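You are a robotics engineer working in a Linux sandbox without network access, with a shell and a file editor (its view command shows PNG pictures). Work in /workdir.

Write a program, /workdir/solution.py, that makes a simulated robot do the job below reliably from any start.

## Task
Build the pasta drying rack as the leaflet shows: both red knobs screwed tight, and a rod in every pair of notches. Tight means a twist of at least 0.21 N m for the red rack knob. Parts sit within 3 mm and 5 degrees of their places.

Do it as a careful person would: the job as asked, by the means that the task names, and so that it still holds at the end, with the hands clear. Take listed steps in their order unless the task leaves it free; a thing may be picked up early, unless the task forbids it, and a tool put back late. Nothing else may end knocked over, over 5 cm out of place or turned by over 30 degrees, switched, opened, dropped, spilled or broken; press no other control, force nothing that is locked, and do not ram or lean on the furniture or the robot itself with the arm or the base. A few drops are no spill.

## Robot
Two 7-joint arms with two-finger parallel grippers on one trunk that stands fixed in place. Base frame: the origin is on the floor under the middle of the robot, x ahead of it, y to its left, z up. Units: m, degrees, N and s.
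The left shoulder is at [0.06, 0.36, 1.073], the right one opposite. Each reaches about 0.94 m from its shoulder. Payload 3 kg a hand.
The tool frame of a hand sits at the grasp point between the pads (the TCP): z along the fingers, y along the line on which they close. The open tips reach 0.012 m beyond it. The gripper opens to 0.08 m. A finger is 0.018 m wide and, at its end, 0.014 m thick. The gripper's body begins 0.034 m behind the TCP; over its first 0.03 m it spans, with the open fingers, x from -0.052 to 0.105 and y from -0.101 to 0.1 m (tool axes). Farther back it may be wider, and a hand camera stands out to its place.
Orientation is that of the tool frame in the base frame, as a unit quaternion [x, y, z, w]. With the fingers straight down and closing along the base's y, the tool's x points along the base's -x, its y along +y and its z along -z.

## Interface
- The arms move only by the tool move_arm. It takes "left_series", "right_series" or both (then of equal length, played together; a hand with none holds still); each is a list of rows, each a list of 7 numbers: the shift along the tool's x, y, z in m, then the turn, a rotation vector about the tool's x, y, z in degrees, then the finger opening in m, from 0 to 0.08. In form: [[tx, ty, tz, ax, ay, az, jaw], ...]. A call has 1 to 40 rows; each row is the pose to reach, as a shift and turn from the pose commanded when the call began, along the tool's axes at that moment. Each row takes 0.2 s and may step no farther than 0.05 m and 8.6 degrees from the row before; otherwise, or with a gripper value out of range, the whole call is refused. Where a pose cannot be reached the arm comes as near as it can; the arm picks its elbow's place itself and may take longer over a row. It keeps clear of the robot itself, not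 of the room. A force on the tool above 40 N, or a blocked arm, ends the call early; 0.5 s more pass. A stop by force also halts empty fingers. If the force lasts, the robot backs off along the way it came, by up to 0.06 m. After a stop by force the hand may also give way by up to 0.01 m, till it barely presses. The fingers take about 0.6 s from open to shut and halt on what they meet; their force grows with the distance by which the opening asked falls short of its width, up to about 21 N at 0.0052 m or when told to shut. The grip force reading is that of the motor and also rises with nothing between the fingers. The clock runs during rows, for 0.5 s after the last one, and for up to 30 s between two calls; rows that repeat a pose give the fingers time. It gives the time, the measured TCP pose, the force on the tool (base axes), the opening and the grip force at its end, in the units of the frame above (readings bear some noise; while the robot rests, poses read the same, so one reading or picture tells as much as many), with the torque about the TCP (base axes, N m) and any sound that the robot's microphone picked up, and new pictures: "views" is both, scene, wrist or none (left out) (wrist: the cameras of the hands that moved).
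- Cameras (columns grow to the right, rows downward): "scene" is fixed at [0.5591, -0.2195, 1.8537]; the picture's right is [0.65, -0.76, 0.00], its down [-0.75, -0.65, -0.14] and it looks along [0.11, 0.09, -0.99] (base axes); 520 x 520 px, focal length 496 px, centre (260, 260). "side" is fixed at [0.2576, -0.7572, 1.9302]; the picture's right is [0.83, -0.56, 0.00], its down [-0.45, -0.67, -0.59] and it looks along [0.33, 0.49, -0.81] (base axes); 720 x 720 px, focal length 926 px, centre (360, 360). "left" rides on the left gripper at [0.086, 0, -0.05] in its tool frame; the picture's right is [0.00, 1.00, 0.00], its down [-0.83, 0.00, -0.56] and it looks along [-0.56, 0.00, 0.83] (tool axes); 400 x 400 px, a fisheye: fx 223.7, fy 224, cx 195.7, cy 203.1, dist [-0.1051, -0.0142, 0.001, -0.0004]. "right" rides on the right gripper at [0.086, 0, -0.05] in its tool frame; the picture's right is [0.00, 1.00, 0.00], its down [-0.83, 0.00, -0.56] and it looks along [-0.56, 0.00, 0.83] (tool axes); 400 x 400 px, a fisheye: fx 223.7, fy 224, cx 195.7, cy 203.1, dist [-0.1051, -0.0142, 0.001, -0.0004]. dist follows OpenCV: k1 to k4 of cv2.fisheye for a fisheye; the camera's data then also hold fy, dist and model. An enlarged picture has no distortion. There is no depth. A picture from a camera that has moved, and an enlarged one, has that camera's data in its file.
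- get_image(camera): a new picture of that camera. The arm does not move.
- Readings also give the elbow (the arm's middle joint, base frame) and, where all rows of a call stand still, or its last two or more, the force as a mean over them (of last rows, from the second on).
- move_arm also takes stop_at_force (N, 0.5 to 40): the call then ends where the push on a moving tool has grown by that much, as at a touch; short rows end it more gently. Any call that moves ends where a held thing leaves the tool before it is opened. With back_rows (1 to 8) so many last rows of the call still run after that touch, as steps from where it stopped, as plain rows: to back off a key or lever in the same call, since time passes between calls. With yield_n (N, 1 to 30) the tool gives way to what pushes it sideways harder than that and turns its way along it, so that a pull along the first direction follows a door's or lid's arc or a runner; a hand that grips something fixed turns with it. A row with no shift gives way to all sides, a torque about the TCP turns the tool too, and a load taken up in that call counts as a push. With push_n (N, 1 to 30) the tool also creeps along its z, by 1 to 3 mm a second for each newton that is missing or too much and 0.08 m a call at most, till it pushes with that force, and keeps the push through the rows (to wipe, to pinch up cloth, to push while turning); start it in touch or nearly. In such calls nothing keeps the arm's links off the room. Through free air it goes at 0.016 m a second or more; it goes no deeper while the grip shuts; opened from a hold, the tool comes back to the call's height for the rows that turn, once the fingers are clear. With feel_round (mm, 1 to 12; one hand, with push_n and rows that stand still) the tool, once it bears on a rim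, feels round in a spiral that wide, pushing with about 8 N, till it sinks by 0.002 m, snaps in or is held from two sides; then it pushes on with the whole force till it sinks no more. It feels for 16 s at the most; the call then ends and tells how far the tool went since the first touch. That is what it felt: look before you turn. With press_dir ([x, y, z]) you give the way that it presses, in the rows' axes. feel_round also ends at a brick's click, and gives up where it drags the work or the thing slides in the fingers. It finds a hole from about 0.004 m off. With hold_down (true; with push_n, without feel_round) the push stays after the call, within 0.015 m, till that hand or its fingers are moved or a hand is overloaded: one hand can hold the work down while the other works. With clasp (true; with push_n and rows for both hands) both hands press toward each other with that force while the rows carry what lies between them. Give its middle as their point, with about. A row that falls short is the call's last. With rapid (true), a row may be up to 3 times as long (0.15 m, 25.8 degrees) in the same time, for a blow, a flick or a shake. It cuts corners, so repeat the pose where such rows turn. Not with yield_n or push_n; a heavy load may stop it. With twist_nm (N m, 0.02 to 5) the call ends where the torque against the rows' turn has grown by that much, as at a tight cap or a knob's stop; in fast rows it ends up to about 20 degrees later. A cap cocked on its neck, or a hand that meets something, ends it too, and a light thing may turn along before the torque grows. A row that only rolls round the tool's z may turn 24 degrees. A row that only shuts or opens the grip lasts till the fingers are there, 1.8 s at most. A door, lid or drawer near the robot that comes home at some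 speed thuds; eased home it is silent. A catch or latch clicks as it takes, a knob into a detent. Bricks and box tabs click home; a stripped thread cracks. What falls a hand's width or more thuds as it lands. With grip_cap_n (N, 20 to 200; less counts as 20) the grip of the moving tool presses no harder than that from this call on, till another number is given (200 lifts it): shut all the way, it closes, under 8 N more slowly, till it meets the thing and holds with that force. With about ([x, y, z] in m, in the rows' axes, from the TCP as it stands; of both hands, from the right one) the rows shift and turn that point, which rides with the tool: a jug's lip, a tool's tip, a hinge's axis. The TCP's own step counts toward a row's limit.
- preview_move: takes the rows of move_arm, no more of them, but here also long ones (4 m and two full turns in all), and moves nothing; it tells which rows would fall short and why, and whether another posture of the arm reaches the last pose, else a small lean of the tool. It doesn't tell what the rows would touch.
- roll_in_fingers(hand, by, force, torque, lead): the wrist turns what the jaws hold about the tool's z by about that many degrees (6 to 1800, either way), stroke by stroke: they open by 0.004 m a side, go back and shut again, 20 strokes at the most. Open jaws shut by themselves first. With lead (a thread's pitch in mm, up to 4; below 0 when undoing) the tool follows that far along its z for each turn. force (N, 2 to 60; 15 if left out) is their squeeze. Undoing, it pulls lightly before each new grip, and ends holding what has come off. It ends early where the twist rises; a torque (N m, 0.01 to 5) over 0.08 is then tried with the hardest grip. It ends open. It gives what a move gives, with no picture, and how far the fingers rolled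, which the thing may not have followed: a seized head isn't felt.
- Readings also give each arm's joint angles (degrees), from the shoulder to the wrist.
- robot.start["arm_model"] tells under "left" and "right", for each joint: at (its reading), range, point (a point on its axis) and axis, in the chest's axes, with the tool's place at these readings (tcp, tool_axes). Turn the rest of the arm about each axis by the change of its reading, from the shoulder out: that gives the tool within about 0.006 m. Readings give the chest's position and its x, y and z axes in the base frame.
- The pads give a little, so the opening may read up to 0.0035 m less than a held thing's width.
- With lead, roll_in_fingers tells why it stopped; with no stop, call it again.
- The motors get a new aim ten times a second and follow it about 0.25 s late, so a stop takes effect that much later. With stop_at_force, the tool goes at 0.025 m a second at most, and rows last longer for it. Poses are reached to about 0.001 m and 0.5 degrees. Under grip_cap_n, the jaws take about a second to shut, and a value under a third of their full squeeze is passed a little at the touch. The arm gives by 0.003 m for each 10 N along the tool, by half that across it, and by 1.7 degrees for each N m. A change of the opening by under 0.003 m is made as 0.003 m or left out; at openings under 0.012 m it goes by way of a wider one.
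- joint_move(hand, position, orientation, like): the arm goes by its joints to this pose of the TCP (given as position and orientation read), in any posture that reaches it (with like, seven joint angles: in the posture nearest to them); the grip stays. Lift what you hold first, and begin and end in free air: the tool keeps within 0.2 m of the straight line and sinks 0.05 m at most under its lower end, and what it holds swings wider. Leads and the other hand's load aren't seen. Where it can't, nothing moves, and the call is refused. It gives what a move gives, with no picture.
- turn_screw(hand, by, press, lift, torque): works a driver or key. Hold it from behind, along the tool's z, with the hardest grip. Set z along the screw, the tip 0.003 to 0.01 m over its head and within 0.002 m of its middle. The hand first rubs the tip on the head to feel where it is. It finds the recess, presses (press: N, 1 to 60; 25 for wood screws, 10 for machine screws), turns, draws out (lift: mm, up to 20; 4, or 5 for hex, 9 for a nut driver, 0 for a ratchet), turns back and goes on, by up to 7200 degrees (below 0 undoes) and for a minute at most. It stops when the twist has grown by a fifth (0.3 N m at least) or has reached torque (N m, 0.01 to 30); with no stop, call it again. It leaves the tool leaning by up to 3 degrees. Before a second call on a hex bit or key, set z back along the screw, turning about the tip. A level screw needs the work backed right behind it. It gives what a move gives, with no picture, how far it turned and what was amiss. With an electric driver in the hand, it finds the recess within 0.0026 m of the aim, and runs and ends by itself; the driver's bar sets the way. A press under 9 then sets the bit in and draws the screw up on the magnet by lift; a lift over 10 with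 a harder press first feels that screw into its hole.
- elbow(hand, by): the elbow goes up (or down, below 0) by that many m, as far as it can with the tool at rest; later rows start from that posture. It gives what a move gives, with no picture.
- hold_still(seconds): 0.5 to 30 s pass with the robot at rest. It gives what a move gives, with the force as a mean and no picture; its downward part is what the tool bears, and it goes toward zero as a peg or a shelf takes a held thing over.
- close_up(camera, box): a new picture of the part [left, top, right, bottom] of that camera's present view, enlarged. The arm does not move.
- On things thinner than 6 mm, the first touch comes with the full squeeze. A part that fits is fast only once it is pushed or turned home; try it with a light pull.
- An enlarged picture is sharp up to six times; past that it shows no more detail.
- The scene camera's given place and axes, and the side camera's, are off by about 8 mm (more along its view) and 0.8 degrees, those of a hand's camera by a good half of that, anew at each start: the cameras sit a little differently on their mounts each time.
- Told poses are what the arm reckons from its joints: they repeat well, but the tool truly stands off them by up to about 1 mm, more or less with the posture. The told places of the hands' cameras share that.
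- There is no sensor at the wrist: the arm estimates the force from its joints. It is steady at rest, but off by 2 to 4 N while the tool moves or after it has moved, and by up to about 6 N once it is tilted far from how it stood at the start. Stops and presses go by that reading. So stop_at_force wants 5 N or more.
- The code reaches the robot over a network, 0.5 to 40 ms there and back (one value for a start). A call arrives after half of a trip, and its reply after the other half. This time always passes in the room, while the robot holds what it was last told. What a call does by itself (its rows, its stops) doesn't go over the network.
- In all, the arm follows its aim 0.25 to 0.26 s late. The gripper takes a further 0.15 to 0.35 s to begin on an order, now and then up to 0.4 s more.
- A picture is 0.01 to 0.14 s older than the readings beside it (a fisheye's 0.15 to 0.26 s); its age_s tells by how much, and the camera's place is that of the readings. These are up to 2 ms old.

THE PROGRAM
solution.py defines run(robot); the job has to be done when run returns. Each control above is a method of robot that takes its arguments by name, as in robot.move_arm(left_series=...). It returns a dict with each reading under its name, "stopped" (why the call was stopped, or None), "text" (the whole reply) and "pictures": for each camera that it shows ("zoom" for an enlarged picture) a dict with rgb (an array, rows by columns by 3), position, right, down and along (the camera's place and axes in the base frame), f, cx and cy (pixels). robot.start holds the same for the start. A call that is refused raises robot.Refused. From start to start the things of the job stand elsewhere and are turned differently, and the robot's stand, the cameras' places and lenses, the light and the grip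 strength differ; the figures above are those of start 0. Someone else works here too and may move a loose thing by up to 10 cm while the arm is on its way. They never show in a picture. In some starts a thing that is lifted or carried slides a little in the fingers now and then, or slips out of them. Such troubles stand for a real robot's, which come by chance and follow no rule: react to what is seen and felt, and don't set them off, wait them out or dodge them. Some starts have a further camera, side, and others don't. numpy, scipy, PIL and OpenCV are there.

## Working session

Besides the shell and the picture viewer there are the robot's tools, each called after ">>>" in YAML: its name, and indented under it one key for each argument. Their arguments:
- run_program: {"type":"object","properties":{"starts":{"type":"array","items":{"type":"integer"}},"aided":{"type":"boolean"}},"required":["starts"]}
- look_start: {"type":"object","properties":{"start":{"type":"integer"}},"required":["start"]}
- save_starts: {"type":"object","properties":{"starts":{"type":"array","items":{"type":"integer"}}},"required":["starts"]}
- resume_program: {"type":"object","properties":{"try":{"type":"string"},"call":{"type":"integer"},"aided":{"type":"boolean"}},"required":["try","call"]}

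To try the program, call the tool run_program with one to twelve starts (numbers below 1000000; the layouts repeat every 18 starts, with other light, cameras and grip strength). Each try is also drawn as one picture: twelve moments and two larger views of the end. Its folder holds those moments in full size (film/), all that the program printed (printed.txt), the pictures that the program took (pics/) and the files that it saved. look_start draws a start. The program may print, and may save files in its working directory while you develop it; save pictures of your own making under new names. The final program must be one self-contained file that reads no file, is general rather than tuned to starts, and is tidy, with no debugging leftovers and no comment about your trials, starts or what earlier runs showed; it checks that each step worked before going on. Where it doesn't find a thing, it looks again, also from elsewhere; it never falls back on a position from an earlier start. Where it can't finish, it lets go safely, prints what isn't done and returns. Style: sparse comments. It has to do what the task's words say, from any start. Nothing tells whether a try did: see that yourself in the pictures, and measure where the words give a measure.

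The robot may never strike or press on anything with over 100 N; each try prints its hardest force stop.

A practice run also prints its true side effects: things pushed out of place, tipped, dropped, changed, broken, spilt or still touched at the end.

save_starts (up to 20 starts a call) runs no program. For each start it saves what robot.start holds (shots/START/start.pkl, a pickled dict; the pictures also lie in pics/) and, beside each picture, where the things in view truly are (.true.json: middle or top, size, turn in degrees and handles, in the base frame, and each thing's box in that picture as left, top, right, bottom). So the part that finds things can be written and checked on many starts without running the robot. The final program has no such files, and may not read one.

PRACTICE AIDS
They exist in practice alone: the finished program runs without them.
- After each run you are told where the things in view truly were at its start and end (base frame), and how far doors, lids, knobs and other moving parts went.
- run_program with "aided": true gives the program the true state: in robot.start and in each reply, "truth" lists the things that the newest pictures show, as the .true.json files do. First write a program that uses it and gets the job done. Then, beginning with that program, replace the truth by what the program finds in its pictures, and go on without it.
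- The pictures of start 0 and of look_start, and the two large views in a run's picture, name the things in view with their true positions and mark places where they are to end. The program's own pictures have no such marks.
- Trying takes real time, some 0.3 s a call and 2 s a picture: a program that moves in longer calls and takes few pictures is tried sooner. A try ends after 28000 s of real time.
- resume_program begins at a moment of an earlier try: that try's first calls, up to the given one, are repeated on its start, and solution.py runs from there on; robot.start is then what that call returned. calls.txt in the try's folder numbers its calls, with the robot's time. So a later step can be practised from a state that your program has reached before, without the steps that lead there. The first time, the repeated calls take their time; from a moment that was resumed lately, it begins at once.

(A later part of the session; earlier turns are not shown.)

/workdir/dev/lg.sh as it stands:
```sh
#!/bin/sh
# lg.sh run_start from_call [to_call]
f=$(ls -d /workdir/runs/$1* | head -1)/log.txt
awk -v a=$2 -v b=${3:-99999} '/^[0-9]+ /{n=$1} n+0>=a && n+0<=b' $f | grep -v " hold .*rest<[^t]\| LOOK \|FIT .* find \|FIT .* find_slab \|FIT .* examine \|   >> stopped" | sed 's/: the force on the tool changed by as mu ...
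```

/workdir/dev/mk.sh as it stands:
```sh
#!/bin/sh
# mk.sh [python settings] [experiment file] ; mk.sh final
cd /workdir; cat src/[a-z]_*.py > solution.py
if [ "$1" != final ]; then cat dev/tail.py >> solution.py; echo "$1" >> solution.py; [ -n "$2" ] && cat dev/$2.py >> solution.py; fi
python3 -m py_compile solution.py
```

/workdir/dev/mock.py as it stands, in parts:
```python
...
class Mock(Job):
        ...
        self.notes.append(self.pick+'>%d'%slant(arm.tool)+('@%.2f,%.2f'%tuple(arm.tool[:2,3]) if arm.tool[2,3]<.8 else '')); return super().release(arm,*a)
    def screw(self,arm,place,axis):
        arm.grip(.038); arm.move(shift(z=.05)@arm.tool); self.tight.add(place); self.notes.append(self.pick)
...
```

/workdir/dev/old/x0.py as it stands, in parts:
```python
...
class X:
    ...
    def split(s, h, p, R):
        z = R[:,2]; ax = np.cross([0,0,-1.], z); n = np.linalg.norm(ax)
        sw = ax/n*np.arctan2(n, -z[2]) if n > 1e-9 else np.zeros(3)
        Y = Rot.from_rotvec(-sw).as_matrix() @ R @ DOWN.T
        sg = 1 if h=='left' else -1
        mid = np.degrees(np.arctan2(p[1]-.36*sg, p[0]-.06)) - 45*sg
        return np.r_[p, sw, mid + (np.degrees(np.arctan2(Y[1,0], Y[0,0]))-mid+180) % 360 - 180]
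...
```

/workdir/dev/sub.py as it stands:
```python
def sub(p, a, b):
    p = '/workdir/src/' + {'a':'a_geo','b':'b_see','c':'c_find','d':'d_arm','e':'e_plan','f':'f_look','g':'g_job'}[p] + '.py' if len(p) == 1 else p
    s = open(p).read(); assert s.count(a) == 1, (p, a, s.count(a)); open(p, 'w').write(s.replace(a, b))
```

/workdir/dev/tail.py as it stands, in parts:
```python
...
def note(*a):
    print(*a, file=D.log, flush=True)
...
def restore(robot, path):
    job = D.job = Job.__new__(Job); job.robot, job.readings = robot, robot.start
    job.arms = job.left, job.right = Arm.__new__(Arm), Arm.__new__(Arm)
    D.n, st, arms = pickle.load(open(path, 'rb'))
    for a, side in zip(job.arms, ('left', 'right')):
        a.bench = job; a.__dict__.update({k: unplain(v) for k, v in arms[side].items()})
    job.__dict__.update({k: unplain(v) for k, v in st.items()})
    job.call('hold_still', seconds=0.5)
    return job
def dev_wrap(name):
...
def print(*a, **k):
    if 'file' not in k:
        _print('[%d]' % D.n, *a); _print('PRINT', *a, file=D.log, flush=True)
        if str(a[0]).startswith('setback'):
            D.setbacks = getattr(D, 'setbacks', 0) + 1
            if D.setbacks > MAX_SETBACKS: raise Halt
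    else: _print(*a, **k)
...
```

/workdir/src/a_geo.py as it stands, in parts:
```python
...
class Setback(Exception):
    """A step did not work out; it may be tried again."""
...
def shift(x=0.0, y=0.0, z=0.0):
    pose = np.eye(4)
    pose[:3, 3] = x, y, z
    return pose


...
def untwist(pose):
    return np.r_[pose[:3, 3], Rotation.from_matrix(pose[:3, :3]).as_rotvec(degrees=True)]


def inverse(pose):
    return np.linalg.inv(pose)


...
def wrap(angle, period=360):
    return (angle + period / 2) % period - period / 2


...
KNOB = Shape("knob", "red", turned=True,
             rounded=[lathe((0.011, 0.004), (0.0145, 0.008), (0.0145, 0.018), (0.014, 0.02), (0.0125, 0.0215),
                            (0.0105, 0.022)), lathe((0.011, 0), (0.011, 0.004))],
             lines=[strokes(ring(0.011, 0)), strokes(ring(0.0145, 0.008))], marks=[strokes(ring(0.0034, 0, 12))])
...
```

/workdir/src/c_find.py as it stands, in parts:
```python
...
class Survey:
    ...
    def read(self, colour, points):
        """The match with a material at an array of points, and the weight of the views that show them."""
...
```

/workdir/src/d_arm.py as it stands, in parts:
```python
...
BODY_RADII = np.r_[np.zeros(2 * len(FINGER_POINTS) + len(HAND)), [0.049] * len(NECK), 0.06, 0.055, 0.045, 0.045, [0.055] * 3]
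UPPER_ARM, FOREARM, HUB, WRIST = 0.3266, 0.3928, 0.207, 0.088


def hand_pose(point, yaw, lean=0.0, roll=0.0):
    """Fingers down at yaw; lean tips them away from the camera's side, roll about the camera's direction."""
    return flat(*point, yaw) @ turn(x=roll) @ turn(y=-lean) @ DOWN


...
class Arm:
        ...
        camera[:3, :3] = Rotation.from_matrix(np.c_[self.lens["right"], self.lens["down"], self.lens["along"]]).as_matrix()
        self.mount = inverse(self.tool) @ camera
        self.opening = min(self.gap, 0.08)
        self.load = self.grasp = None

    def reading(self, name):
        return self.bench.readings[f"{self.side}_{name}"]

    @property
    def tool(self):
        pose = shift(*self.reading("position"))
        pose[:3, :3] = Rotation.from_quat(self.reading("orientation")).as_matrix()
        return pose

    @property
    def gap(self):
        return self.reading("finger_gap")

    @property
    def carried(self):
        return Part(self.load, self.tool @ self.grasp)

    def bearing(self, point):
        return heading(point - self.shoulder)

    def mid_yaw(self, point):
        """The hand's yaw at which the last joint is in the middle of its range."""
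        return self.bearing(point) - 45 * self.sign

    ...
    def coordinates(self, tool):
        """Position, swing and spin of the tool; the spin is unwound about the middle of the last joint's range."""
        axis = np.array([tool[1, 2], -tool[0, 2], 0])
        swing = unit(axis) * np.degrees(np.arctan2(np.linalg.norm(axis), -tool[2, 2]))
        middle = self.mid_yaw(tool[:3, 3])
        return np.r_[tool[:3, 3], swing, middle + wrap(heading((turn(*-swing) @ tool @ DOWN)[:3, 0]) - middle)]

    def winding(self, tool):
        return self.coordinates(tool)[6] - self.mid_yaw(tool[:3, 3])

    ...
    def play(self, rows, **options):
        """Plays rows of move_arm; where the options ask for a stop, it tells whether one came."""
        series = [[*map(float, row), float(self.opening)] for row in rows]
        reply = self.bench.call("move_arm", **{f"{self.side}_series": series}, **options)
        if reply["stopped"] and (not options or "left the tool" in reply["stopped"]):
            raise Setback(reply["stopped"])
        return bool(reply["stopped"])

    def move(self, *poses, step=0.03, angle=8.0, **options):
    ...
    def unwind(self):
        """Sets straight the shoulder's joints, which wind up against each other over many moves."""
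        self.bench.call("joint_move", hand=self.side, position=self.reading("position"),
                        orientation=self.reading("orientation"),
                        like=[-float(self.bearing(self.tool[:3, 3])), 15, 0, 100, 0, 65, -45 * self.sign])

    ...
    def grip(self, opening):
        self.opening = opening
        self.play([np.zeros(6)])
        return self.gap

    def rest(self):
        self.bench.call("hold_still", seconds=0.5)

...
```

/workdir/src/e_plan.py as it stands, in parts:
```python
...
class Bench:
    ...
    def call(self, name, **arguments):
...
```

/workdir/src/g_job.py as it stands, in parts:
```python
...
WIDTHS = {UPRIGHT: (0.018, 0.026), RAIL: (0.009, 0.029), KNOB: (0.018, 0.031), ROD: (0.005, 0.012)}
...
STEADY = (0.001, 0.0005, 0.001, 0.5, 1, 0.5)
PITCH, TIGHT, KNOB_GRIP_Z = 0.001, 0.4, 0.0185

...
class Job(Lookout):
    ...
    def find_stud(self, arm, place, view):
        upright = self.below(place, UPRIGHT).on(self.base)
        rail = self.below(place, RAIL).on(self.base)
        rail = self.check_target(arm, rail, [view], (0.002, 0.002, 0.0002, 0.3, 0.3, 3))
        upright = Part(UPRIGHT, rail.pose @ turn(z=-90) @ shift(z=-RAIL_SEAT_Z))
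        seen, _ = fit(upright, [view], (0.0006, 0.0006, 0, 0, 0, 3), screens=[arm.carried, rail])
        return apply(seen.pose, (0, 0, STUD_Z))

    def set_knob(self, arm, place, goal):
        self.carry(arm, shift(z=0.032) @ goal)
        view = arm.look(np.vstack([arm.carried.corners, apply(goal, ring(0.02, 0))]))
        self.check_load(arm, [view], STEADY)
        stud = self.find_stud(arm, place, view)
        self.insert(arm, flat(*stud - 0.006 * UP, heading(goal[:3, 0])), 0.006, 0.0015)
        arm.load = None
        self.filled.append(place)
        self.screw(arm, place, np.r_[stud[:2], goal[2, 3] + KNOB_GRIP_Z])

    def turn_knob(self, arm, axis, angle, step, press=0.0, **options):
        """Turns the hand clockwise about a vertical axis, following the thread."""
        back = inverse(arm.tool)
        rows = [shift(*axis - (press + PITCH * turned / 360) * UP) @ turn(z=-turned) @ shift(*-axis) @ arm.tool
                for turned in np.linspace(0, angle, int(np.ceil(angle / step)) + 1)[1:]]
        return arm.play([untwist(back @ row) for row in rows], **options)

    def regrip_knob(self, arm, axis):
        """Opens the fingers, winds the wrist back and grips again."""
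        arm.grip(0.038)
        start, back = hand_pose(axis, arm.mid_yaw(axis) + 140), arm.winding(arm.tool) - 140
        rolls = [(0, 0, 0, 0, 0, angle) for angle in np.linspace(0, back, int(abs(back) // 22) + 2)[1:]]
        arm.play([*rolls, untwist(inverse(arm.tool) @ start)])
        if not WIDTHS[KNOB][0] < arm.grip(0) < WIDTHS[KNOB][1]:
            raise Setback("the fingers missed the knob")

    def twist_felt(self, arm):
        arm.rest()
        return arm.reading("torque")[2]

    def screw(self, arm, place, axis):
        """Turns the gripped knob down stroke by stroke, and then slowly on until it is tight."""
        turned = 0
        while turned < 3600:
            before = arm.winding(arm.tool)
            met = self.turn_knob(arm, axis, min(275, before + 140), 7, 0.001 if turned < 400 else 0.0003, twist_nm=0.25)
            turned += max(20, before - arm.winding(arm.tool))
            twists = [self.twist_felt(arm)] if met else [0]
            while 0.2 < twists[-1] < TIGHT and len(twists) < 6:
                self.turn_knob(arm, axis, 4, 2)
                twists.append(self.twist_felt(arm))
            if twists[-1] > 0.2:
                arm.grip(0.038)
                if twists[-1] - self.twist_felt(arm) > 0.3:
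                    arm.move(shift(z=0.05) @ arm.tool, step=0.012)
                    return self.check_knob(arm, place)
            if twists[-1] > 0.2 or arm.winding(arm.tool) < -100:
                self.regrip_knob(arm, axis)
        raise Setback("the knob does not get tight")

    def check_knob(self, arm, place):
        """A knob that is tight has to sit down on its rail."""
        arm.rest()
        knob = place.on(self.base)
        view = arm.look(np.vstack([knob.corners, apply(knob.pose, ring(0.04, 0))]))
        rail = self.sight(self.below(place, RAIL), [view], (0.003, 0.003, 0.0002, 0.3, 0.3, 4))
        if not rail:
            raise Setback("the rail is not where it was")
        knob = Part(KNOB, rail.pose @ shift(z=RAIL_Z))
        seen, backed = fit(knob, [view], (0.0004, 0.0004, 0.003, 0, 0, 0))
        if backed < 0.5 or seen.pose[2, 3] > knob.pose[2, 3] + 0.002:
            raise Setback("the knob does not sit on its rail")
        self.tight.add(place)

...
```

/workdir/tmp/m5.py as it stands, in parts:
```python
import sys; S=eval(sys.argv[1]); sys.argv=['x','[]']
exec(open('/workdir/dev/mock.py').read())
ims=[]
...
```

```bash
cd /workdir; grep "^48 " runs/033_start5/log.txt | cut -c180-400; sed -n '/^48 /,/^49 /p' runs/033_start5/log.txt | grep ">>" | cut -c1-300; echo; for s in 5 11; do grep " q " runs/033_start$s/log.txt | grep "travel\|unwind" | awk '{n=split($0,a," q "); split($0,b,"[\\[\\]]"); print $1,$4,$6,b[2],a[n]}' | sed 's/<review//; s/travel<//' | cut -c1-110 | head -48; echo; done
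```

```text
15, 0, 100, 0, 65, 45]} [ 0.6291 -0.6202  1.0931] yaw60.1 sl1 F [1.2, 0.1, 3.3] T [-0.08, 0.04, 0.11] gap 0.0126 0.1 q 94 -65 -80 93 -64 98 -49

3 L sweep 0.63   0.619  1.0936 -16 12 -9 98 2 68 -86
4 R sweep  0.6908 -0.5322  1.0401 3 9 -19 124 -8 12 -163
7 R sweep  0.6858 -0.3439  1.0402 12 5 -12 130 -17 11 -155
10 R sweep  0.686  -0.1569  1.0406 19 10 -2 123 -17 14 -156
13 R sweep  0.6308 -0.6206  1.0921 0 14 -27 98 7 69 -89
14 L sweep 0.69   0.0342 1.04   13 18 13 111 -25 18 -151
17 L sweep 0.6877 0.2217 1.041  1 7 9 126 -21 12 -153
20 L sweep 0.6877 0.4099 1.0408 -7 5 1 128 -21 12 -153
23 L sweep 0.6936 0.5977 1.0402 -14 12 -6 119 -13 14 -160
26 L calibrate 0.6295 0.6207 1.0932 -12 13 -12 98 3 68 -86
27 R calibrate 0.6774 0.0206 1.038  29 20 2 110 -3 13 -177
30 R calibrate  0.7732 -0.056   1.0206 29 50 -12 49 9 80 -101
33 R calibrate  0.5869 -0.0351  1.0118 57 12 -26 116 8 43 -5
36 R calibrate  0.6287 -0.6204  1.0937 20 18 -51 98 15 70 -94
37 L calibrate 0.6804 0.0709 1.0381 12 14 11 119 -9 10 -172
40 L calibrate 0.7751 0.154  1.0153 19 39 -4 68 2 71 -100
43 L calibrate 0.5826 0.1174 1.0091 37 4 -12 125 1 40 -1
46 L feel_height 0.629  0.6203 1.0937 8 15 -37 98 10 69 -91
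47 R feel_height  0.6295 -0.62    1.0934 19 19 -50 97 15 70 -94
48 R unwind<feel_height 0.6295, -0.62, 1.0934 94 -65 -80 93 -64 98 -49
49 R feel_height  0.6925 -0.0011  0.8194 163 -97 -88 76 -97 89 -27
50 R feel_height  0.6858 -0.053   0.8413 154 -87 -95 86 -87 84 -25
53 R sweep  0.6278 -0.6197  1.0929 94 -72 -75 93 -70 102 -47
54 R unwind<sweep 0.6278, -0.6197, 1.0929 94 -69 -77 94 -68 100 -47
55 R sweep  0.6944 -0.5405  1.0484 91 -75 -81 116 -101 71 -122
58 R sweep  0.6295 -0.6199  1.0927 94 -69 -77 93 -67 99 -47
59 R unwind<sweep 0.6295, -0.6199, 1.0927 93 -67 -79 93 -66 98 -48
60 R sweep  0.6861 -0.3548  1.0454 102 -73 -80 122 -99 69 -120
63 R sweep  0.6302 -0.6197  1.0943 93 -65 -79 93 -65 97 -48
64 R unwind<sweep 0.6302, -0.6197, 1.0943 93 -65 -79 93 -65 97 -48
65 R sweep  0.6981 -0.1694  1.0458 124 -71 -84 115 -99 67 -121
68 R sweep  0.6303 -0.6199  1.0929 94 -65 -80 93 -64 97 -48
69 L sweep 0.6771 0.0237 1.0481 38 16 -10 113 -9 17 -162
72 L sweep 0.6895 0.2213 1.0464 27 7 -16 126 -11 13 -160
75 L sweep 0.6847 0.4093 1.0467 18 5 -23 129 -14 12 -157
78 L sweep 0.693  0.5855 1.0486 8 12 -28 120 0 14 -169
81 L calibrate 0.6298 0.6196 1.0932 12 16 -41 98 11 69 -91
82 R calibrate  0.6304 -0.6201  1.0928 93 -65 -80 93 -64 97 -49
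83 R unwind<calibrate 0.6304, -0.6201, 1.0928 93 -65 -80 93 -64 97 -49
84 R calibrate 0.6854 0.0208 1.0404 147 -75 -87 101 -99 62 -135
87 R calibrate  0.633  -0.62    1.0907 94 -65 -81 93 -64 96 -49
88 R unwind<calibrate 0.633, -0.62, 1.0907 94 -65 -81 93 -64 96 -49
89 R calibrate  0.7662 -0.101   1.0226 163 -73 -92 59 -74 96 -73
90 R calibrate  0.7538 -0.1398  1.0272 154 -71 -90 69 -72 95 -67

3 L sweep 0.6293 0.6196 1.0932 -15 13 -9 98 2 68 -86
4 R sweep  0.6897 -0.5326  1.0407 -10 9 -5 124 -15 13 -158
7 R sweep  0.6872 -0.3449  1.0407 -2 5 2 129 -21 12 -153
10 R sweep  0.6872 -0.1579  1.0395 6 10 10 122 -24 14 -151
13 R sweep  0.6312 -0.6198  1.0927 -16 13 -8 98 2 68 -86
14 L sweep 0.6915 0.0336 1.0384 13 18 13 111 -26 18 -151
17 L sweep 0.6858 0.2221 1.0397 2 7 8 126 -22 13 -153
20 L sweep 0.6862 0.4092 1.0399 -7 5 1 129 -19 12 -154
23 L sweep 0.6921 0.598  1.0403 -14 12 -7 119 -12 13 -160
26 L calibrate 0.6299 0.6199 1.0929 -12 13 -13 98 3 68 -86
27 R calibrate 0.7365 0.0721 1.0358 18 34 16 88 -18 22 -168
30 R calibrate  0.7645 -0.0336  1.0151 23 50 2 50 -2 79 -97
33 R calibrate 0.6453 0.0165 1.0071 43 24 -11 97 6 48 -3
36 R calibrate  0.6305 -0.6195  1.0924 6 15 -34 98 9 69 -90
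37 L calibrate 0.7348 0.1178 1.0377 8 19 10 112 -11 13 -171
40 L calibrate 0.8215 0.2115 1.0152 13 50 -4 50 3 79 -99
43 L calibrate 0.6358 0.1554 1.0094 37 10 -17 118 4 41 -2
46 L feel_height 0.769  0.1288 0.8006 24 56 -9 73 10 51 -31
50 L view_of<examine 0.7664 0.4513 0.9491 8 42 -16 75 -4 71 -62
53 L view_of<examine 0.7674 0.509  0.9472 3 43 -17 73 -4 70 -67
56 L view_of<examine 0.7144 0.3534 0.8651 10 31 -8 109 -19 34 -100
59 L view_of<examine 0.6459 0.3878 0.8653 -5 23 2 119 -1 36 -121
62 L push_base 0.7887 0.0172 0.8139 29 60 -6 65 7 41 -42
66 L view_of<measure_base<push_base 0.7333 0.0942 0.9923 40 36 -15 82 -28 63 -79
69 L push_base 0.7859 0.0515 0.8142 27 60 -6 63 0 50 -47
73 L view_of<measure_base<push_base 0.7305 0.1179 0.9922 40 33 -16 86 -28 61 -79
76 L push_base 0.7317 0.0644 0.8077 27 52 -4 77 4 50 -53
80 L view_of<measure_base<push_base 0.759  0.1282 0.9923 34 54 -15 50 -18 91 -64
83 L push_base 0.879  0.2047 0.8143 4 64 9 63 -14 32 -149
87 L view_of<measure_base<push_base 0.6602 0.1438 0.9917 24 12 -7 125 -41 12 -123
90 L push_base 0.6985 0.2427 0.8081 17 38 -7 104 7 37 -73
94 L view_of<measure_base<push_base 0.7079 0.0566 0.9923 42 51 -17 54 -16 92 -58
97 L push_base 0.8458 0.146  0.8153 25 64 -17 60 23 45 21
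101 L view_of<measure_base<push_base 0.7152 0.1484 0.993  20 37 -15 78 40 82 55
104 L take 0.7625 0.3705 0.9752 19 26 -22 105 17 31 -11
112 L carry<set_upright 0.7838 0.1325 0.958  14 38 0 83 21 47 -65
130 L take 0.8308 0.3708 0.974  16 37 -21 86 20 38 -13
137 L carry<set_upright 0.619  0.0624 0.9562 24 16 2 118 23 31 -59
152 L take 0.7569 0.4416 0.8437 10 42 -19 96 22 37 -20
162 L carry<set_rail 0.7535 0.1189 0.9824 24 35 -7 82 12 57 -55
179 L take 0.7598 0.4995 0.8433 7 44 -21 93 26 39 -26
188 L carry<set_rail 0.5878 0.05   0.9802 38 14 -8 116 10 44 -44
203 L take 0.6365 0.3816 0.8433 19 26 -20 121 16 34 -58
213 L carry<set_knob 0.7832 0.1327 0.9875 26 43 -14 67 9 68 -54
348 L sweep 0.6291 0.6196 1.0927 -13 13 -12 98 2 68 -86
349 R sweep  0.6948 -0.5316  1.0364 4 10 -19 124 -5 12 -166
352 R sweep  0.6879 -0.3582  1.0376 13 5 -14 129 -15 11 -158
355 R sweep  0.6835 -0.1687  1.0356 25 9 -8 124 -13 12 -160
```

```bash
cd /workdir; W=170 sh dev/lg.sh 033_start11 200 262 | grep -v "grip<\|regrip_knob \|FIT" | head -60
```

```text
200 t330 L 1 set_rail  [0.6173 0.0646 0.9366] yaw-66.8 sl8 F [-1.2,-0.3,1.5] T [-0.14,-0.1,-0.05] gap 0.026 25.9 q 37 20 -11 113 14 40 -49
202 t333 L 7 release<set_rail  [0.6141 0.0735 1.0038] yaw-66.8 sl8 F [-2.0,1.7,-2.8] T [-0.26,-0.13,-0.05] gap 0.036 0.1 q 37 14 -11 112 10 48 -47
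== advance call 202 real 417 []
== push_base call 202 real 417 []
== mount call 202 real 417 ['place5']
203 t336 L 11 tr<take  [0.6365 0.3816 0.8433] yaw-45.2 sl0 F [0.1,0.1,0.1] T [0.03,0.07,-0.15] gap 0.0388 0.0 q 19 26 -20 121 16 34 -58
204 t337 hold L 0 rest<take  [0.6361 0.381  0.8428] yaw-45.2 sl0 F [-0.2,0.5,-0.4] T [0.01,0.06,-0.03] gap 0.0388 0.1 q 19 26 -21 121 16 34 -58
206 t339 L 4 settle<take  [0.6344 0.3801 0.8002] yaw-45.2 sl0 F [-1.8,-0.2,1.4] T [-0.09,-0.05,-0.16] gap 0.0388 0.0 q 18 32 -19 120 20 30 -61
207 t340 L 2 settle<take  [0.6335 0.3802 0.8012] yaw-44.7 sl0 F [-0.4,0.3,2.2] T [-0.07,0.03,-0.11] gap 0.0388 0.1 q 18 32 -19 120 20 30 -60
208 t341 L 2 settle<take  [0.6337 0.38   0.8001] yaw-45.2 sl0 F [-0.1,-0.1,1.2] T [-0.06,0.1,-0.14] gap 0.0388 0.1 q 18 32 -19 120 20 30 -61
209 t342 L 2 settle<take  [0.6337 0.3799 0.8002] yaw-45.2 sl0 F [-0.2,0.0,1.3] T [-0.06,0.1,-0.13] gap 0.0388 0.1 q 18 32 -19 120 20 30 -61
210 t343 L 6 take {'saf': 10} [0.6342 0.3802 0.7726] yaw-44.7 sl0 F [-0.7,1.0,-1.1] T [-0.17,-0.05,-0.01] gap 0.0388 0.1 q 17 35 -17 119 22 27 -61
212 t346 L 4 take  [0.6342 0.38   0.8079] yaw-44.7 sl0 F [-0.5,-0.7,-0.6] T [0.04,0.14,-0.09] gap 0.0276 25.2 q 18 31 -19 120 19 31 -59
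213 t349 L 13 tr<carry<set_knob  [0.7832 0.1327 0.9875] yaw-67.4 sl1 F [-1.8,-0.8,-1.9] T [0.03,-0.06,-0.04] gap 0.0276 26.2 q 26 43 -14 67 9 68 -54
217 t352 L 3 settle<bring<insert<set_knob  [0.7835 0.1342 0.9707] yaw-67.4 sl1 F [-1.3,1.3,1.3] T [-0.18,0.03,-0.08] gap 0.0276 25.9 q 26 45 -13 67 9 68 -54
218 t353 L 2 settle<bring<insert<set_knob  [0.7833 0.1351 0.9704] yaw-67.2 sl1 F [-0.4,1.3,0.4] T [-0.2,0.06,-0.17] gap 0.0276 26.4 q 26 45 -13 66 9 68 -53
219 t354 L 2 settle<bring<insert<set_knob  [0.7835 0.1343 0.9704] yaw-67.2 sl1 F [-1.3,1.7,1.2] T [-0.13,0.03,-0.15] gap 0.0276 26.1 q 26 45 -13 66 9 68 -53
220 t354 L 2 settle<bring<insert<set_knob  [0.7829 0.1347 0.9703] yaw-67.2 sl1 F [1.0,2.5,-0.9] T [-0.27,0.23,-0.16] gap 0.0276 25.9 q 26 44 -13 68 9 67 -54
221 t356 L 4 lower<insert<set_knob {'saf': 6} [0.7832 0.1348 0.9617] yaw-67.0 sl1 F [0.5,1.5,-0.9] T [-0.27,0.13,-0.04] gap 0.0264 26.7 q 27 45 -15 68 11 66 -54
222 t357 L 2 lower<insert<set_knob {'saf': 6} [0.7828 0.1343 0.9604] yaw-67.2 sl1 F [-0.3,1.2,4.0] T [-0.15,0.29,-0.09] gap 0.0264 26.1 q 27 45 -15 68 11 66 -54
== screw call 222 real 444 ['place5']
223 t361 L 20 turn_knob {'twist_nm': 0.25} [0.7832 0.1339 0.9603] yaw-202.4 sl1 F [-1.2,-2.2,3.5] T [0.08,-0.25,-0.06] gap 0.0264 26.5 q 11 45 8 67 -5 67 -183
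227 t380 L 40 turn_knob {'twist_nm': 0.25} [0.7831 0.1328 0.9519] yaw-197.5 sl0 F [0.0,-1.8,2.2] T [-0.09,0.01,-0.06] gap 0.028 26.5 q 12 46 8 66 -6 67 -177
231 t395 L 40 turn_knob {'twist_nm': 0.25} [0.7825 0.134  0.9561] yaw-197.5 sl0 F [0.5,-0.4,2.3] T [-0.23,-0.04,-0.04] gap 0.0288 26.4 q 11 46 8 66 -6 67 -177
235 t413 L 40 turn_knob {'twist_nm': 0.25} [0.7826 0.133  0.9551] yaw-197.2 sl0 F [1.4,-2.1,0.5] T [-0.32,0.01,0.0] gap 0.0288 25.5 q 11 45 9 67 -6 67 -177
239 t427 L 40 turn_knob {'twist_nm': 0.25} [0.7828 0.133  0.9552] yaw-197.4 sl0 F [0.2,-2.3,-1.3] T [-0.16,0.19,-0.08] gap 0.0288 25.9 q 11 45 8 67 -6 66 -176
243 t441 L 40 turn_knob {'twist_nm': 0.25} [0.7834 0.1342 0.9554] yaw-197.1 sl0 F [-1.4,-0.5,-0.4] T [-0.44,-0.11,-0.13] gap 0.0288 25.8 q 11 46 9 67 -6 67 -176
247 t456 L 40 turn_knob {'twist_nm': 0.25} [0.7825 0.1336 0.9558] yaw-197.5 sl0 F [-0.5,0.6,1.3] T [-0.01,0.07,-0.08] gap 0.028 26.2 q 13 45 6 67 -5 66 -177
251 t470 L 40 turn_knob {'twist_nm': 0.25} [0.7824 0.1345 0.9556] yaw-197.1 sl0 F [-1.0,-3.2,-0.7] T [0.39,-0.08,-0.11] gap 0.0264 25.9 q 12 46 7 66 -5 68 -177
255 t479 L 40 turn_knob {'twist_nm': 0.25} [0.7817 0.133  0.9563] yaw-31.0 sl1 F [-1.7,-0.3,1.2] T [0.05,-0.1,-0.04] gap 0.0264 26.3 q 29 47 -18 66 13 68 -19
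   STOPPED: stopped in row 17 (left hand): the torque grew by the amount asked
256 t480 hold L 0 rest<twist_felt  [0.7818 0.1331 0.9563] yaw-30.9 sl1 F [-1.8,-0.4,0.2] T [0.06,-0.1,-0.04] gap 0.0264 26.0 q 29 47 -18 66 13 68 -19
257 t481 L 25 turn_knob {'twist_nm': 0.25} [0.7819 0.1333 0.9563] yaw-35.5 sl1 F [0.1,-0.9,0.2] T [0.06,0.1,-0.13] gap 0.0264 26.1 q 28 46 -17 66 12 68 -23
   STOPPED: stopped in row 3 (left hand): the torque grew by the amount asked
258 t482 hold L 0 rest<twist_felt  [0.7819 0.1331 0.9563] yaw-35.5 sl1 F [0.2,-0.9,0.2] T [0.1,0.09,-0.12] gap 0.0264 26.2 q 28 46 -17 66 12 68 -23
259 t484 L 24 turn_knob {'twist_nm': 0.25} [0.782  0.1326 0.9563] yaw-41.9 sl1 F [0.3,0.4,-1.8] T [0.08,0.14,-0.08] gap 0.0264 25.9 q 27 46 -15 66 11 68 -29
   STOPPED: stopped in row 3 (left hand): the torque grew by the amount asked
260 t484 hold L 0 rest<twist_felt  [0.782  0.1327 0.9563] yaw-41.9 sl1 F [0.3,0.1,-1.8] T [0.07,0.15,-0.08] gap 0.0264 25.6 q 27 46 -15 66 11 68 -29
261 t486 L 23 turn_knob {'twist_nm': 0.25} [0.7821 0.1327 0.9563] yaw-46.1 sl1 F [-0.8,2.2,-0.7] T [-0.36,0.07,0.02] gap 0.0268 26.2 q 27 46 -14 66 10 68 -33
   STOPPED: stopped in row 3 (left hand): the torque grew by the amount asked
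262 t486 hold L 0 rest<twist_felt  [0.7821 0.1327 0.9563] yaw-46.1 sl1 F [-0.7,2.0,-0.6] T [-0.37,0.05,0.01] gap 0.0268 26.0 q 27 46 -14 66 10 68 -33
```

```bash
cd /workdir; W=170 sh dev/lg.sh 033_start11 223 230; python - <<'E'
exec(open('/workdir/dev/sub.py').read())
sub('d',"""like=[-float(self.bearing(self.tool[:3, 3])), 15, 0, 100, 0, 65, -45 * self.sign])""","""like=HOME_JOINTS)""")
sub('d',"""        self.bench.call("joint_move", hand=self.side, position=self.reading("position"),
                        orientation=self.reading("orientation"),
                        like=HOME_JOINTS)""","""        self.bench.call("joint_move", hand=self.side, position=self.reading("position"),
                        orientation=self.reading("orientation"), like=HOME_JOINTS)""")
sub('d',"UPPER_ARM, FOREARM, HUB, WRIST = 0.3266, 0.3928, 0.207, 0.088\n","UPPER_ARM, FOREARM, HUB, WRIST = 0.3266, 0.3928, 0.207, 0.088\nHOME_JOINTS = [-25, 12, 0, 98, 0, 68, -85]\n")
E
ls runs/033_start11/states
cat > dev/q.py <<'E'
def state(job, tag):
    r = job.robot.get_image(camera='left'); L = job.left
    T = r['truth']; near = lambda n: min((t for t in T if n in t['name']), key=lambda t: np.linalg.norm(np.array(t['centre'])[:2] - L.tool[:2,3]), default=dict(yaw=0,centre=[0,0,0],tilt=0))
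    k, u, ra, b = near('knob'), near('upright'), near('rail'), near('rack base')
    print(tag, 'yaw %.1f' % L.coordinates(L.tool)[6], 'Tz', L.reading('torque')[2], 'gap', L.gap, 'knob-up', wrap(k['yaw'] - u['yaw']), 'up', u['yaw'], 'rail', ra['yaw'], 'base', b['yaw'], k['centre'])
def main(job):
    L = job.left; axis = L.tool[:3,3].copy()
    state(job, 'start')
    job.turn_knob(L, axis, 60, 7); state(job, 'free')
    for k in range(30):
        job.turn_knob(L, axis, 3, 3); L.rest(); state(job, k)
    L.grip(.038); L.rest(); state(job, 'open')
E
sh dev/mk.sh "RESUME='/workdir/runs/033_start11/states/202.pkl'" q
```

```text
223 t361 L 20 turn_knob {'twist_nm': 0.25} [0.7832 0.1339 0.9603] yaw-202.4 sl1 F [-1.2,-2.2,3.5] T [0.08,-0.25,-0.06] gap 0.0264 26.5 q 11 45 8 67 -5 67 -183
224 t363 L 1 grip<regrip_knob  [0.7832 0.1341 0.9603] yaw-202.4 sl1 F [-1.8,-2.1,-1.4] T [0.12,-0.2,-0.09] gap 0.0384 0.1 q 11 45 8 67 -5 67 -182
225 t366 L 14 regrip_knob  [0.7807 0.1335 0.9524] yaw77.5 sl0 F [-0.7,0.2,-2.0] T [-0.02,-0.02,-0.15] gap 0.0384 0.1 q 39 51 -35 66 28 70 82
226 t367 L 1 grip<regrip_knob  [0.7808 0.1335 0.9524] yaw77.4 sl0 F [-0.6,0.2,-2.0] T [0.01,-0.02,-0.15] gap 0.028 26.7 q 39 51 -35 66 28 70 82
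227 t380 L 40 turn_knob {'twist_nm': 0.25} [0.7831 0.1328 0.9519] yaw-197.5 sl0 F [0.0,-1.8,2.2] T [-0.09,0.01,-0.06] gap 0.028 26.5 q 12 46 8 66 -6 67 -177
228 t381 L 1 grip<regrip_knob  [0.7829 0.1332 0.9509] yaw-197.6 sl0 F [-0.2,-2.2,-1.0] T [0.24,0.14,-0.15] gap 0.038 0.0 q 12 46 8 66 -6 67 -177
229 t384 L 14 regrip_knob  [0.7825 0.1337 0.9566] yaw77.9 sl0 F [2.6,0.1,-1.4] T [-0.05,0.37,-0.09] gap 0.038 0.1 q 39 50 -34 66 27 70 83
230 t386 L 1 grip<regrip_knob  [0.7824 0.1338 0.9566] yaw77.9 sl0 F [2.6,0.2,-1.1] T [-0.06,0.33,-0.12] gap 0.0288 26.0 q 39 50 -34 66 27 70 83
103.pkl
129.pkl
151.pkl
178.pkl
2.pkl
202.pkl
347.pkl
379.pkl
61.pkl
68.pkl
75.pkl
82.pkl
89.pkl
96.pkl
```

>>> resume_program:
  try: "033_start11"
  call: 254
  aided: true

```text
start 11: the program ran to its end; ended at 536 s after 97 calls; force stops 0; side effects: none; picture: runs/034_start11/film.png
truly, at the start (base frame, m): pasta rack base middle [0.783, 0.102, 0.755], turned 27.0 degrees; pasta rack upright middle [0.855, 0.37, 0.843], turned -90.0 degrees; notched rail middle [0.77, 0.5, 0.765], turned -90.0 degrees; pasta rack upright middle [0.785, 0.37, 0.843], turned -90.0 degrees; notched rail middle [0.77, 0.442, 0.765], turned -90.0 degrees; drying rod middle [0.663, -0.224, 0.76], turned 179.0 degrees; drying rod middle [0.692, -0.225, 0.76], turned -1.0 degrees; drying rod middle [0.723, -0.225, 0.76], turned 179.0 degrees; drying rod middle [0.753, -0.225, 0.76], turned 179.0 degrees; drying rod middle [0.783, -0.226, 0.76], turned 179.0 degrees; drying rod middle [0.813, -0.226, 0.76], turned 179.0 degrees; drying rod middle [0.842, -0.226, 0.76], turned -1.0 degrees; drying rod middle [0.873, -0.227, 0.76], turned 179.0 degrees; red rack knob middle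 [0.72, 0.37, 0.767], turned -90.0 degrees; red rack knob middle [0.637, 0.38, 0.767], turned 78.0 degrees; rod board middle [0.767, -0.225, 0.752], turned -91.0 degrees
truly, at the end (base frame, m): pasta rack base middle [0.702, 0.098, 0.755], turned 23.0 degrees; pasta rack upright middle [0.619, 0.063, 0.85], turned -157.0 degrees; notched rail middle [0.619, 0.063, 0.929], turned -157.0 degrees; pasta rack upright middle [0.785, 0.132, 0.85], turned -159.0 degrees; notched rail middle [0.784, 0.132, 0.929], turned -157.0 degrees; drying rod middle [0.663, -0.224, 0.76], turned 179.0 degrees; drying rod middle [0.692, -0.225, 0.76], turned -1.0 degrees; drying rod middle [0.723, -0.225, 0.76], turned 179.0 degrees; drying rod middle [0.753, -0.225, 0.76], turned 179.0 degrees; drying rod middle [0.783, -0.226, 0.76], turned 179.0 degrees; drying rod middle [0.813, -0.226, 0.76], turned 179.0 degrees; drying rod middle [0.842, -0.226, 0.76], turned -1.0 degrees; drying rod middle [0.873, -0.227, 0.76], turned 179.0 degrees; red rack knob middle [0.72, 0.37, 0.767], turned -90.0 degrees; red rack knob middle [0.785, 0.132, 0.949], turned 141.0 degrees; orange tea towel middle [0.718, -0.527, 0.761], its own corners [[0.66, -0.425, 0.741], [0.747, -0.456, 0.741], [0.809, -0.473, 0.741], [0.709, -0.637, 0.741]], 25% lying open
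, 0.132, 0.949]
[222] 8 yaw -9.4 Tz -0.16 gap 0.0364 knob-up -60.0 up -159.0 rail -157.0 base 23.0 [0.785, 0.132, 0.949]
[224] 9 yaw -12.2 Tz -0.15 gap 0.0364 knob-up -60.0 up -159.0 rail -157.0 base 23.0 [0.785, 0.132, 0.949]
[226] 10 yaw -15.3 Tz -0.03 gap 0.0364 knob-up -60.0 up -159.0 rail -157.0 base 23.0 [0.785, 0.132, 0.949]
[228] 11 yaw -18.5 Tz -0.05 gap 0.0364 knob-up -60.0 up -159.0 rail -157.0 base 23.0 [0.785, 0.132, 0.949]
[230] 12 yaw -21.6 Tz -0.02 gap 0.0364 knob-up -60.0 up -159.0 rail -157.0 base 23.0 [0.785, 0.132, 0.949]
[232] 13 yaw -24.4 Tz -0.14 gap 0.0364 knob-up -60.0 up -159.0 rail -157.0 base 23.0 [0.785, 0.132, 0.949]
[234] 14 yaw -27.3 Tz -0.09 gap 0.0364 knob-up -60.0 up -159.0 rail -157.0 base 23.0 [0.785, 0.132, 0.949]
[236] 15 yaw -30.4 Tz -0.1 gap 0.0364 knob-up -60.0 up -159.0 rail -157.0 base 23.0 [0.785, 0.132, 0.949]
[238] 16 yaw -33.4 Tz -0.07 gap 0.0364 knob-up -60.0 up -159.0 rail -157.0 base 23.0 [0.785, 0.132, 0.949]
[240] 17 yaw -36.4 Tz -0.06 gap 0.0364 knob-up -60.0 up -159.0 rail -157.0 base 23.0 [0.785, 0.132, 0.949]
[242] 18 yaw -39.6 Tz -0.18 gap 0.0364 knob-up -60.0 up -159.0 rail -157.0 base 23.0 [0.785, 0.132, 0.949]
[244] 19 yaw -42.6 Tz -0.12 gap 0.0364 knob-up -60.0 up -159.0 rail -157.0 base 23.0 [0.785, 0.132, 0.949]
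[246] 20 yaw -45.3 Tz -0.07 gap 0.0364 knob-up -60.0 up -159.0 rail -157.0 base 23.0 [0.785, 0.132, 0.949]
[248] 21 yaw -48.5 Tz -0.01 gap 0.0364 knob-up -60.0 up -159.0 rail -157.0 base 23.0 [0.785, 0.132, 0.949]
[250] 22 yaw -51.7 Tz -0.05 gap 0.0364 knob-up -60.0 up -159.0 rail -157.0 base 23.0 [0.785, 0.132, 0.949]
[252] 23 yaw -54.5 Tz -0.09 gap 0.0364 knob-up -60.0 up -159.0 rail -157.0 base 23.0 [0.785, 0.132, 0.949]
[254] 24 yaw -57.4 Tz -0.1 gap 0.0364 knob-up -60.0 up -159.0 rail -157.0 base 23.0 [0.785, 0.132, 0.949]
[256] 25 yaw -60.4 Tz -0.12 gap 0.0364 knob-up -60.0 up -159.0 rail -157.0 base 23.0 [0.785, 0.132, 0.949]
[258] 26 yaw -63.3 Tz -0.06 gap 0.0364 knob-up -60.0 up -159.0 rail -157.0 base 23.0 [0.785, 0.132, 0.949]
[260] 27 yaw -66.5 Tz -0.13 gap 0.0364 knob-up -60.0 up -159.0 rail -157.0 base 23.0 [0.785, 0.132, 0.949]
[262] 28 yaw -69.4 Tz -0.1 gap 0.0364 knob-up -60.0 up -159.0 rail -157.0 base 23.0 [0.785, 0.132, 0.949]
[264] 29 yaw -72.4 Tz -0.15 gap 0.0364 knob-up -60.0 up -159.0 rail -157.0 base 23.0 [0.785, 0.132, 0.949]
[266] open yaw -72.4 Tz -0.15 gap 0.0364 knob-up -60.0 up -159.0 rail -157.0 base 23.0 [0.785, 0.132, 0.949]
calls 266 views 0 real 597
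```

```bash
cd /workdir; python - <<'E'
exec(open('/workdir/dev/sub.py').read())
sub('g',"""        start, back = hand_pose(axis, arm.mid_yaw(axis) + 140), arm.winding(arm.tool) - 140
        rolls = [(0, 0, 0, 0, 0, angle) for angle in np.linspace(0, back, int(abs(back) // 22) + 2)[1:]]
        arm.play([*rolls, untwist(inverse(arm.tool) @ start)])
""","""        back = arm.winding(arm.tool) - 140
        arm.play([(0, 0, 0, 0, 0, angle) for angle in np.linspace(0, back, int(abs(back) // 22) + 2)[1:]])
        arm.move(hand_pose(axis, arm.mid_yaw(axis) + 140))
""")
sub('/workdir/dev/tail.py',"""    job.call('hold_still', seconds=0.5)
""","""    for a in job.arms:
        if a.reading('grasp_force') > 10: a.opening = 0
    job.call('hold_still', seconds=0.5)
""")
sub('/workdir/dev/q.py',"""'knob-up', wrap(k['yaw'] - u['yaw']), 'up', u['yaw'], 'rail', ra['yaw'], 'base', b['yaw'], k['centre'])""","""'k-u %d up %d rail %d base %d' % (wrap(k['yaw'] - u['yaw']), u['yaw'], ra['yaw'], b['yaw']))""")
E
sh dev/mk.sh "RESUME='/workdir/runs/033_start11/states/202.pkl'" q
```

```text
(no output)
```

>>> resume_program:
  try: "033_start11"
  call: 254
  aided: true

```text
start 11: the program ran to its end; ended at 536 s after 97 calls; force stops 0; side effects: none; picture: runs/035_start11/film.png
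truly, at the start (base frame, m): pasta rack base middle [0.783, 0.102, 0.755], turned 27.0 degrees; pasta rack upright middle [0.855, 0.37, 0.843], turned -90.0 degrees; notched rail middle [0.77, 0.5, 0.765], turned -90.0 degrees; pasta rack upright middle [0.785, 0.37, 0.843], turned -90.0 degrees; notched rail middle [0.77, 0.442, 0.765], turned -90.0 degrees; drying rod middle [0.663, -0.224, 0.76], turned 179.0 degrees; drying rod middle [0.692, -0.225, 0.76], turned -1.0 degrees; drying rod middle [0.723, -0.225, 0.76], turned 179.0 degrees; drying rod middle [0.753, -0.225, 0.76], turned 179.0 degrees; drying rod middle [0.783, -0.226, 0.76], turned 179.0 degrees; drying rod middle [0.813, -0.226, 0.76], turned 179.0 degrees; drying rod middle [0.842, -0.226, 0.76], turned -1.0 degrees; drying rod middle [0.873, -0.227, 0.76], turned 179.0 degrees; red rack knob middle [0.72, 0.37, 0.767], turned -90.0 degrees; red rack knob middle [0.637, 0.38, 0.767], turned 78.0 degrees; rod board middle [0.767, -0.225, 0.752], turned -91.0 degrees
truly, at the end (base frame, m): pasta rack base middle [0.701, 0.098, 0.755], turned 23.0 degrees; pasta rack upright middle [0.619, 0.063, 0.85], turned -157.0 degrees; notched rail middle [0.619, 0.063, 0.929], turned -157.0 degrees; pasta rack upright middle [0.785, 0.132, 0.85], turned -159.0 degrees; notched rail middle [0.784, 0.132, 0.929], turned -158.0 degrees; drying rod middle [0.663, -0.224, 0.76], turned 179.0 degrees; drying rod middle [0.692, -0.225, 0.76], turned -1.0 degrees; drying rod middle [0.723, -0.225, 0.76], turned 179.0 degrees; drying rod middle [0.753, -0.225, 0.76], turned 179.0 degrees; drying rod middle [0.783, -0.226, 0.76], turned 179.0 degrees; drying rod middle [0.813, -0.226, 0.76], turned 179.0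 degrees; drying rod middle [0.842, -0.226, 0.76], turned -1.0 degrees; drying rod middle [0.873, -0.227, 0.76], turned 179.0 degrees; red rack knob middle [0.72, 0.37, 0.767], turned -90.0 degrees; red rack knob middle [0.785, 0.132, 0.949], turned 24.0 degrees; orange tea towel middle [0.718, -0.527, 0.761], its own corners [[0.66, -0.425, 0.741], [0.747, -0.456, 0.741], [0.809, -0.473, 0.741], [0.709, -0.637, 0.741]], 25% lying open
[203] start yaw 77.5 Tz -0.06 gap 0.0264 k-u -57 up -159 rail -156 base 23
[204] free yaw 17.6 Tz -0.14 gap 0.0264 k-u -117 up -159 rail -157 base 23
[206] 0 yaw 14.8 Tz -0.1 gap 0.0264 k-u -119 up -159 rail -157 base 23
[208] 1 yaw 11.7 Tz -0.11 gap 0.0264 k-u -123 up -159 rail -157 base 23
[210] 2 yaw 8.6 Tz -0.1 gap 0.0264 k-u -126 up -159 rail -157 base 23
[212] 3 yaw 5.8 Tz -0.06 gap 0.0264 k-u -128 up -159 rail -157 base 23
[214] 4 yaw 2.4 Tz -0.12 gap 0.0264 k-u -132 up -159 rail -157 base 23
[216] 5 yaw -0.6 Tz -0.17 gap 0.0264 k-u -135 up -159 rail -157 base 23
[218] 6 yaw -3.6 Tz -0.1 gap 0.0264 k-u -138 up -159 rail -157 base 23
[220] 7 yaw -6.7 Tz -0.08 gap 0.0264 k-u -141 up -159 rail -157 base 23
[222] 8 yaw -9.6 Tz -0.09 gap 0.0264 k-u -143 up -160 rail -158 base 23
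[224] 9 yaw -12.3 Tz -0.13 gap 0.0264 k-u -145 up -160 rail -158 base 23
[226] 10 yaw -15.3 Tz -0.09 gap 0.0264 k-u -148 up -160 rail -158 base 23
[228] 11 yaw -18.3 Tz 0.02 gap 0.0264 k-u -151 up -160 rail -158 base 23
[230] 12 yaw -21.2 Tz 0.03 gap 0.0264 k-u -154 up -160 rail -158 base 23
[232] 13 yaw -24.1 Tz 0.04 gap 0.0264 k-u -157 up -160 rail -158 base 23
[234] 14 yaw -27.1 Tz 0.14 gap 0.0264 k-u -160 up -160 rail -159 base 23
[236] 15 yaw -29.9 Tz 0.15 gap 0.0264 k-u -161 up -161 rail -159 base 23
[238] 16 yaw -33.1 Tz 0.22 gap 0.0264 k-u -164 up -161 rail -159 base 23
[240] 17 yaw -35.9 Tz 0.23 gap 0.0264 k-u -167 up -161 rail -159 base 23
[242] 18 yaw -38.7 Tz 0.2 gap 0.0264 k-u -169 up -161 rail -159 base 23
[244] 19 yaw -41.8 Tz 0.24 gap 0.0264 k-u -172 up -161 rail -159 base 23
[246] 20 yaw -44.9 Tz 0.28 gap 0.0264 k-u -175 up -161 rail -159 base 23
[248] 21 yaw -47.6 Tz 0.29 gap 0.0268 k-u -175 up -161 rail -159 base 23
[250] 22 yaw -51.0 Tz 0.26 gap 0.0272 k-u -175 up -161 rail -159 base 23
[252] 23 yaw -53.9 Tz 0.14 gap 0.0276 k-u -176 up -161 rail -159 base 23
[254] 24 yaw -57.1 Tz 0.11 gap 0.028 k-u -176 up -161 rail -159 base 23
[256] 25 yaw -60.1 Tz 0.13 gap 0.028 k-u -176 up -161 rail -159 base 23
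[258] 26 yaw -63.3 Tz 0.09 gap 0.0284 k-u -177 up -160 rail -159 base 23
[260] 27 yaw -66.0 Tz -0.05 gap 0.0284 k-u -177 up -160 rail -159 base 23
[262] 28 yaw -69.2 Tz 0.02 gap 0.0284 k-u -177 up -160 rail -159 base 23
[264] 29 yaw -72.4 Tz -0.04 gap 0.028 k-u -177 up -160 rail -158 base 23
[266] open yaw -72.4 Tz -0.13 gap 0.0384 k-u -177 up -159 rail -158 base 23
calls 266 views 0 real 151
```

```bash
cd /workdir; python - <<'E'
exec(open('/workdir/dev/sub.py').read())
s=open('/workdir/src/g_job.py').read()
a=s.index("    def regrip_knob("); b=s.index("    def check_knob(")
s=s[:a]+'''    def regrip_knob(self, arm, axis):
        """Opens the fingers, winds the wrist back and grips again; gives the twists read with empty fingers."""
        arm.grip(0.038)
        back = arm.winding(arm.tool) - 140
        arm.play([(0, 0, 0, 0, 0, angle) for angle in np.linspace(0, back, int(abs(back) // 22) + 2)[1:]])
        idle = [arm.twist]
        arm.move(hand_pose(axis, arm.mid_yaw(axis) + 140))
        idle.append(arm.twist)
        if not WIDTHS[KNOB][0] < arm.grip(0) < WIDTHS[KNOB][1]:
            raise Setback("the fingers missed the knob")
        return idle

    def screw(self, arm, place, axis, idle):
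        """Turns the gripped knob down stroke by stroke, and then in small steps until it is tight."""
        turned, twists = 0, []
        while turned < 3600:
            before = arm.winding(arm.tool)
            met = self.turn_knob(arm, axis, min(275, before + 125), 7, 0.001 if turned < 400 else 0.0003, twist_nm=0.25)
            idle += [] if met else [arm.twist]
            for step in range(9 if met else 0):
                self.turn_knob(arm, axis, 2.5, 2.5)
                twists.append(arm.twist - np.median(idle))
                if sum(twist > FIRM for twist in twists) >= 5 or step and min(twists[-2:]) > TIGHT:
                    arm.grip(0.038)
                    arm.move(shift(z=0.05) @ arm.tool, step=0.012)
                    return self.check_knob(arm, place)
                if step and max(twists[-2:]) < 0.12:
                    break
            turned += max(60, before - arm.winding(arm.tool))
            if arm.winding(arm.tool) < -100 or met and max(twists[-2:]) > 0.12:
                idle += self.regrip_knob(arm, axis)
        raise Setback("the knob does not get tight")

'''+s[b:]
open('/workdir/src/g_job.py','w').write(s)
sub('g',"PITCH, TIGHT, KNOB_GRIP_Z = 0.001, 0.4, 0.0185","PITCH, KNOB_GRIP_Z = 0.001, 0.0185\nFIRM, TIGHT = 0.25, 0.35")
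sub('g',"goal[2, 3] + KNOB_GRIP_Z])\n","goal[2, 3] + KNOB_GRIP_Z], idle)\n")
sub('g',"""        stud = self.find_stud(arm, place, view)
""","""        stud, idle = self.find_stud(arm, place, view), [arm.twist]
""")
sub('g',"""        self.regrip_knob(arm, axis)
        self.screw(arm, place, axis)
""","""        self.screw(arm, place, axis, self.regrip_knob(arm, axis))
""")
sub('d',"""    @property
    def carried(self):""","""    @property
    def twist(self):
        return self.reading("torque")[2]

    @property
    def carried(self):""")
sub('/workdir/dev/mock.py',"def screw(self,arm,place,axis):","def screw(self,arm,place,axis,idle):")
E
cat >> dev/tail.py <<'E'
def truth_line(job, *names):
    r = job.robot.get_image(camera='scene')
    note('   TRUE', [(t['name'].split()[-1], t['centre'], t['yaw'], t['tilt']) for t in r.get('truth') or [] if any(n in t['name'] for n in names)])
_check_knob = Job.check_knob
def dev_check_knob(self, *a):
    r = _check_knob(self, *a); return r
E
python - <<'E'
s=open('/workdir/dev/tail.py').read(); i=s.index("def truth_line"); open('/workdir/dev/tail.py','w').write(s[:i])
E
sh dev/mk.sh "MAX_SETBACKS=1"
```

```text
(no output)
```

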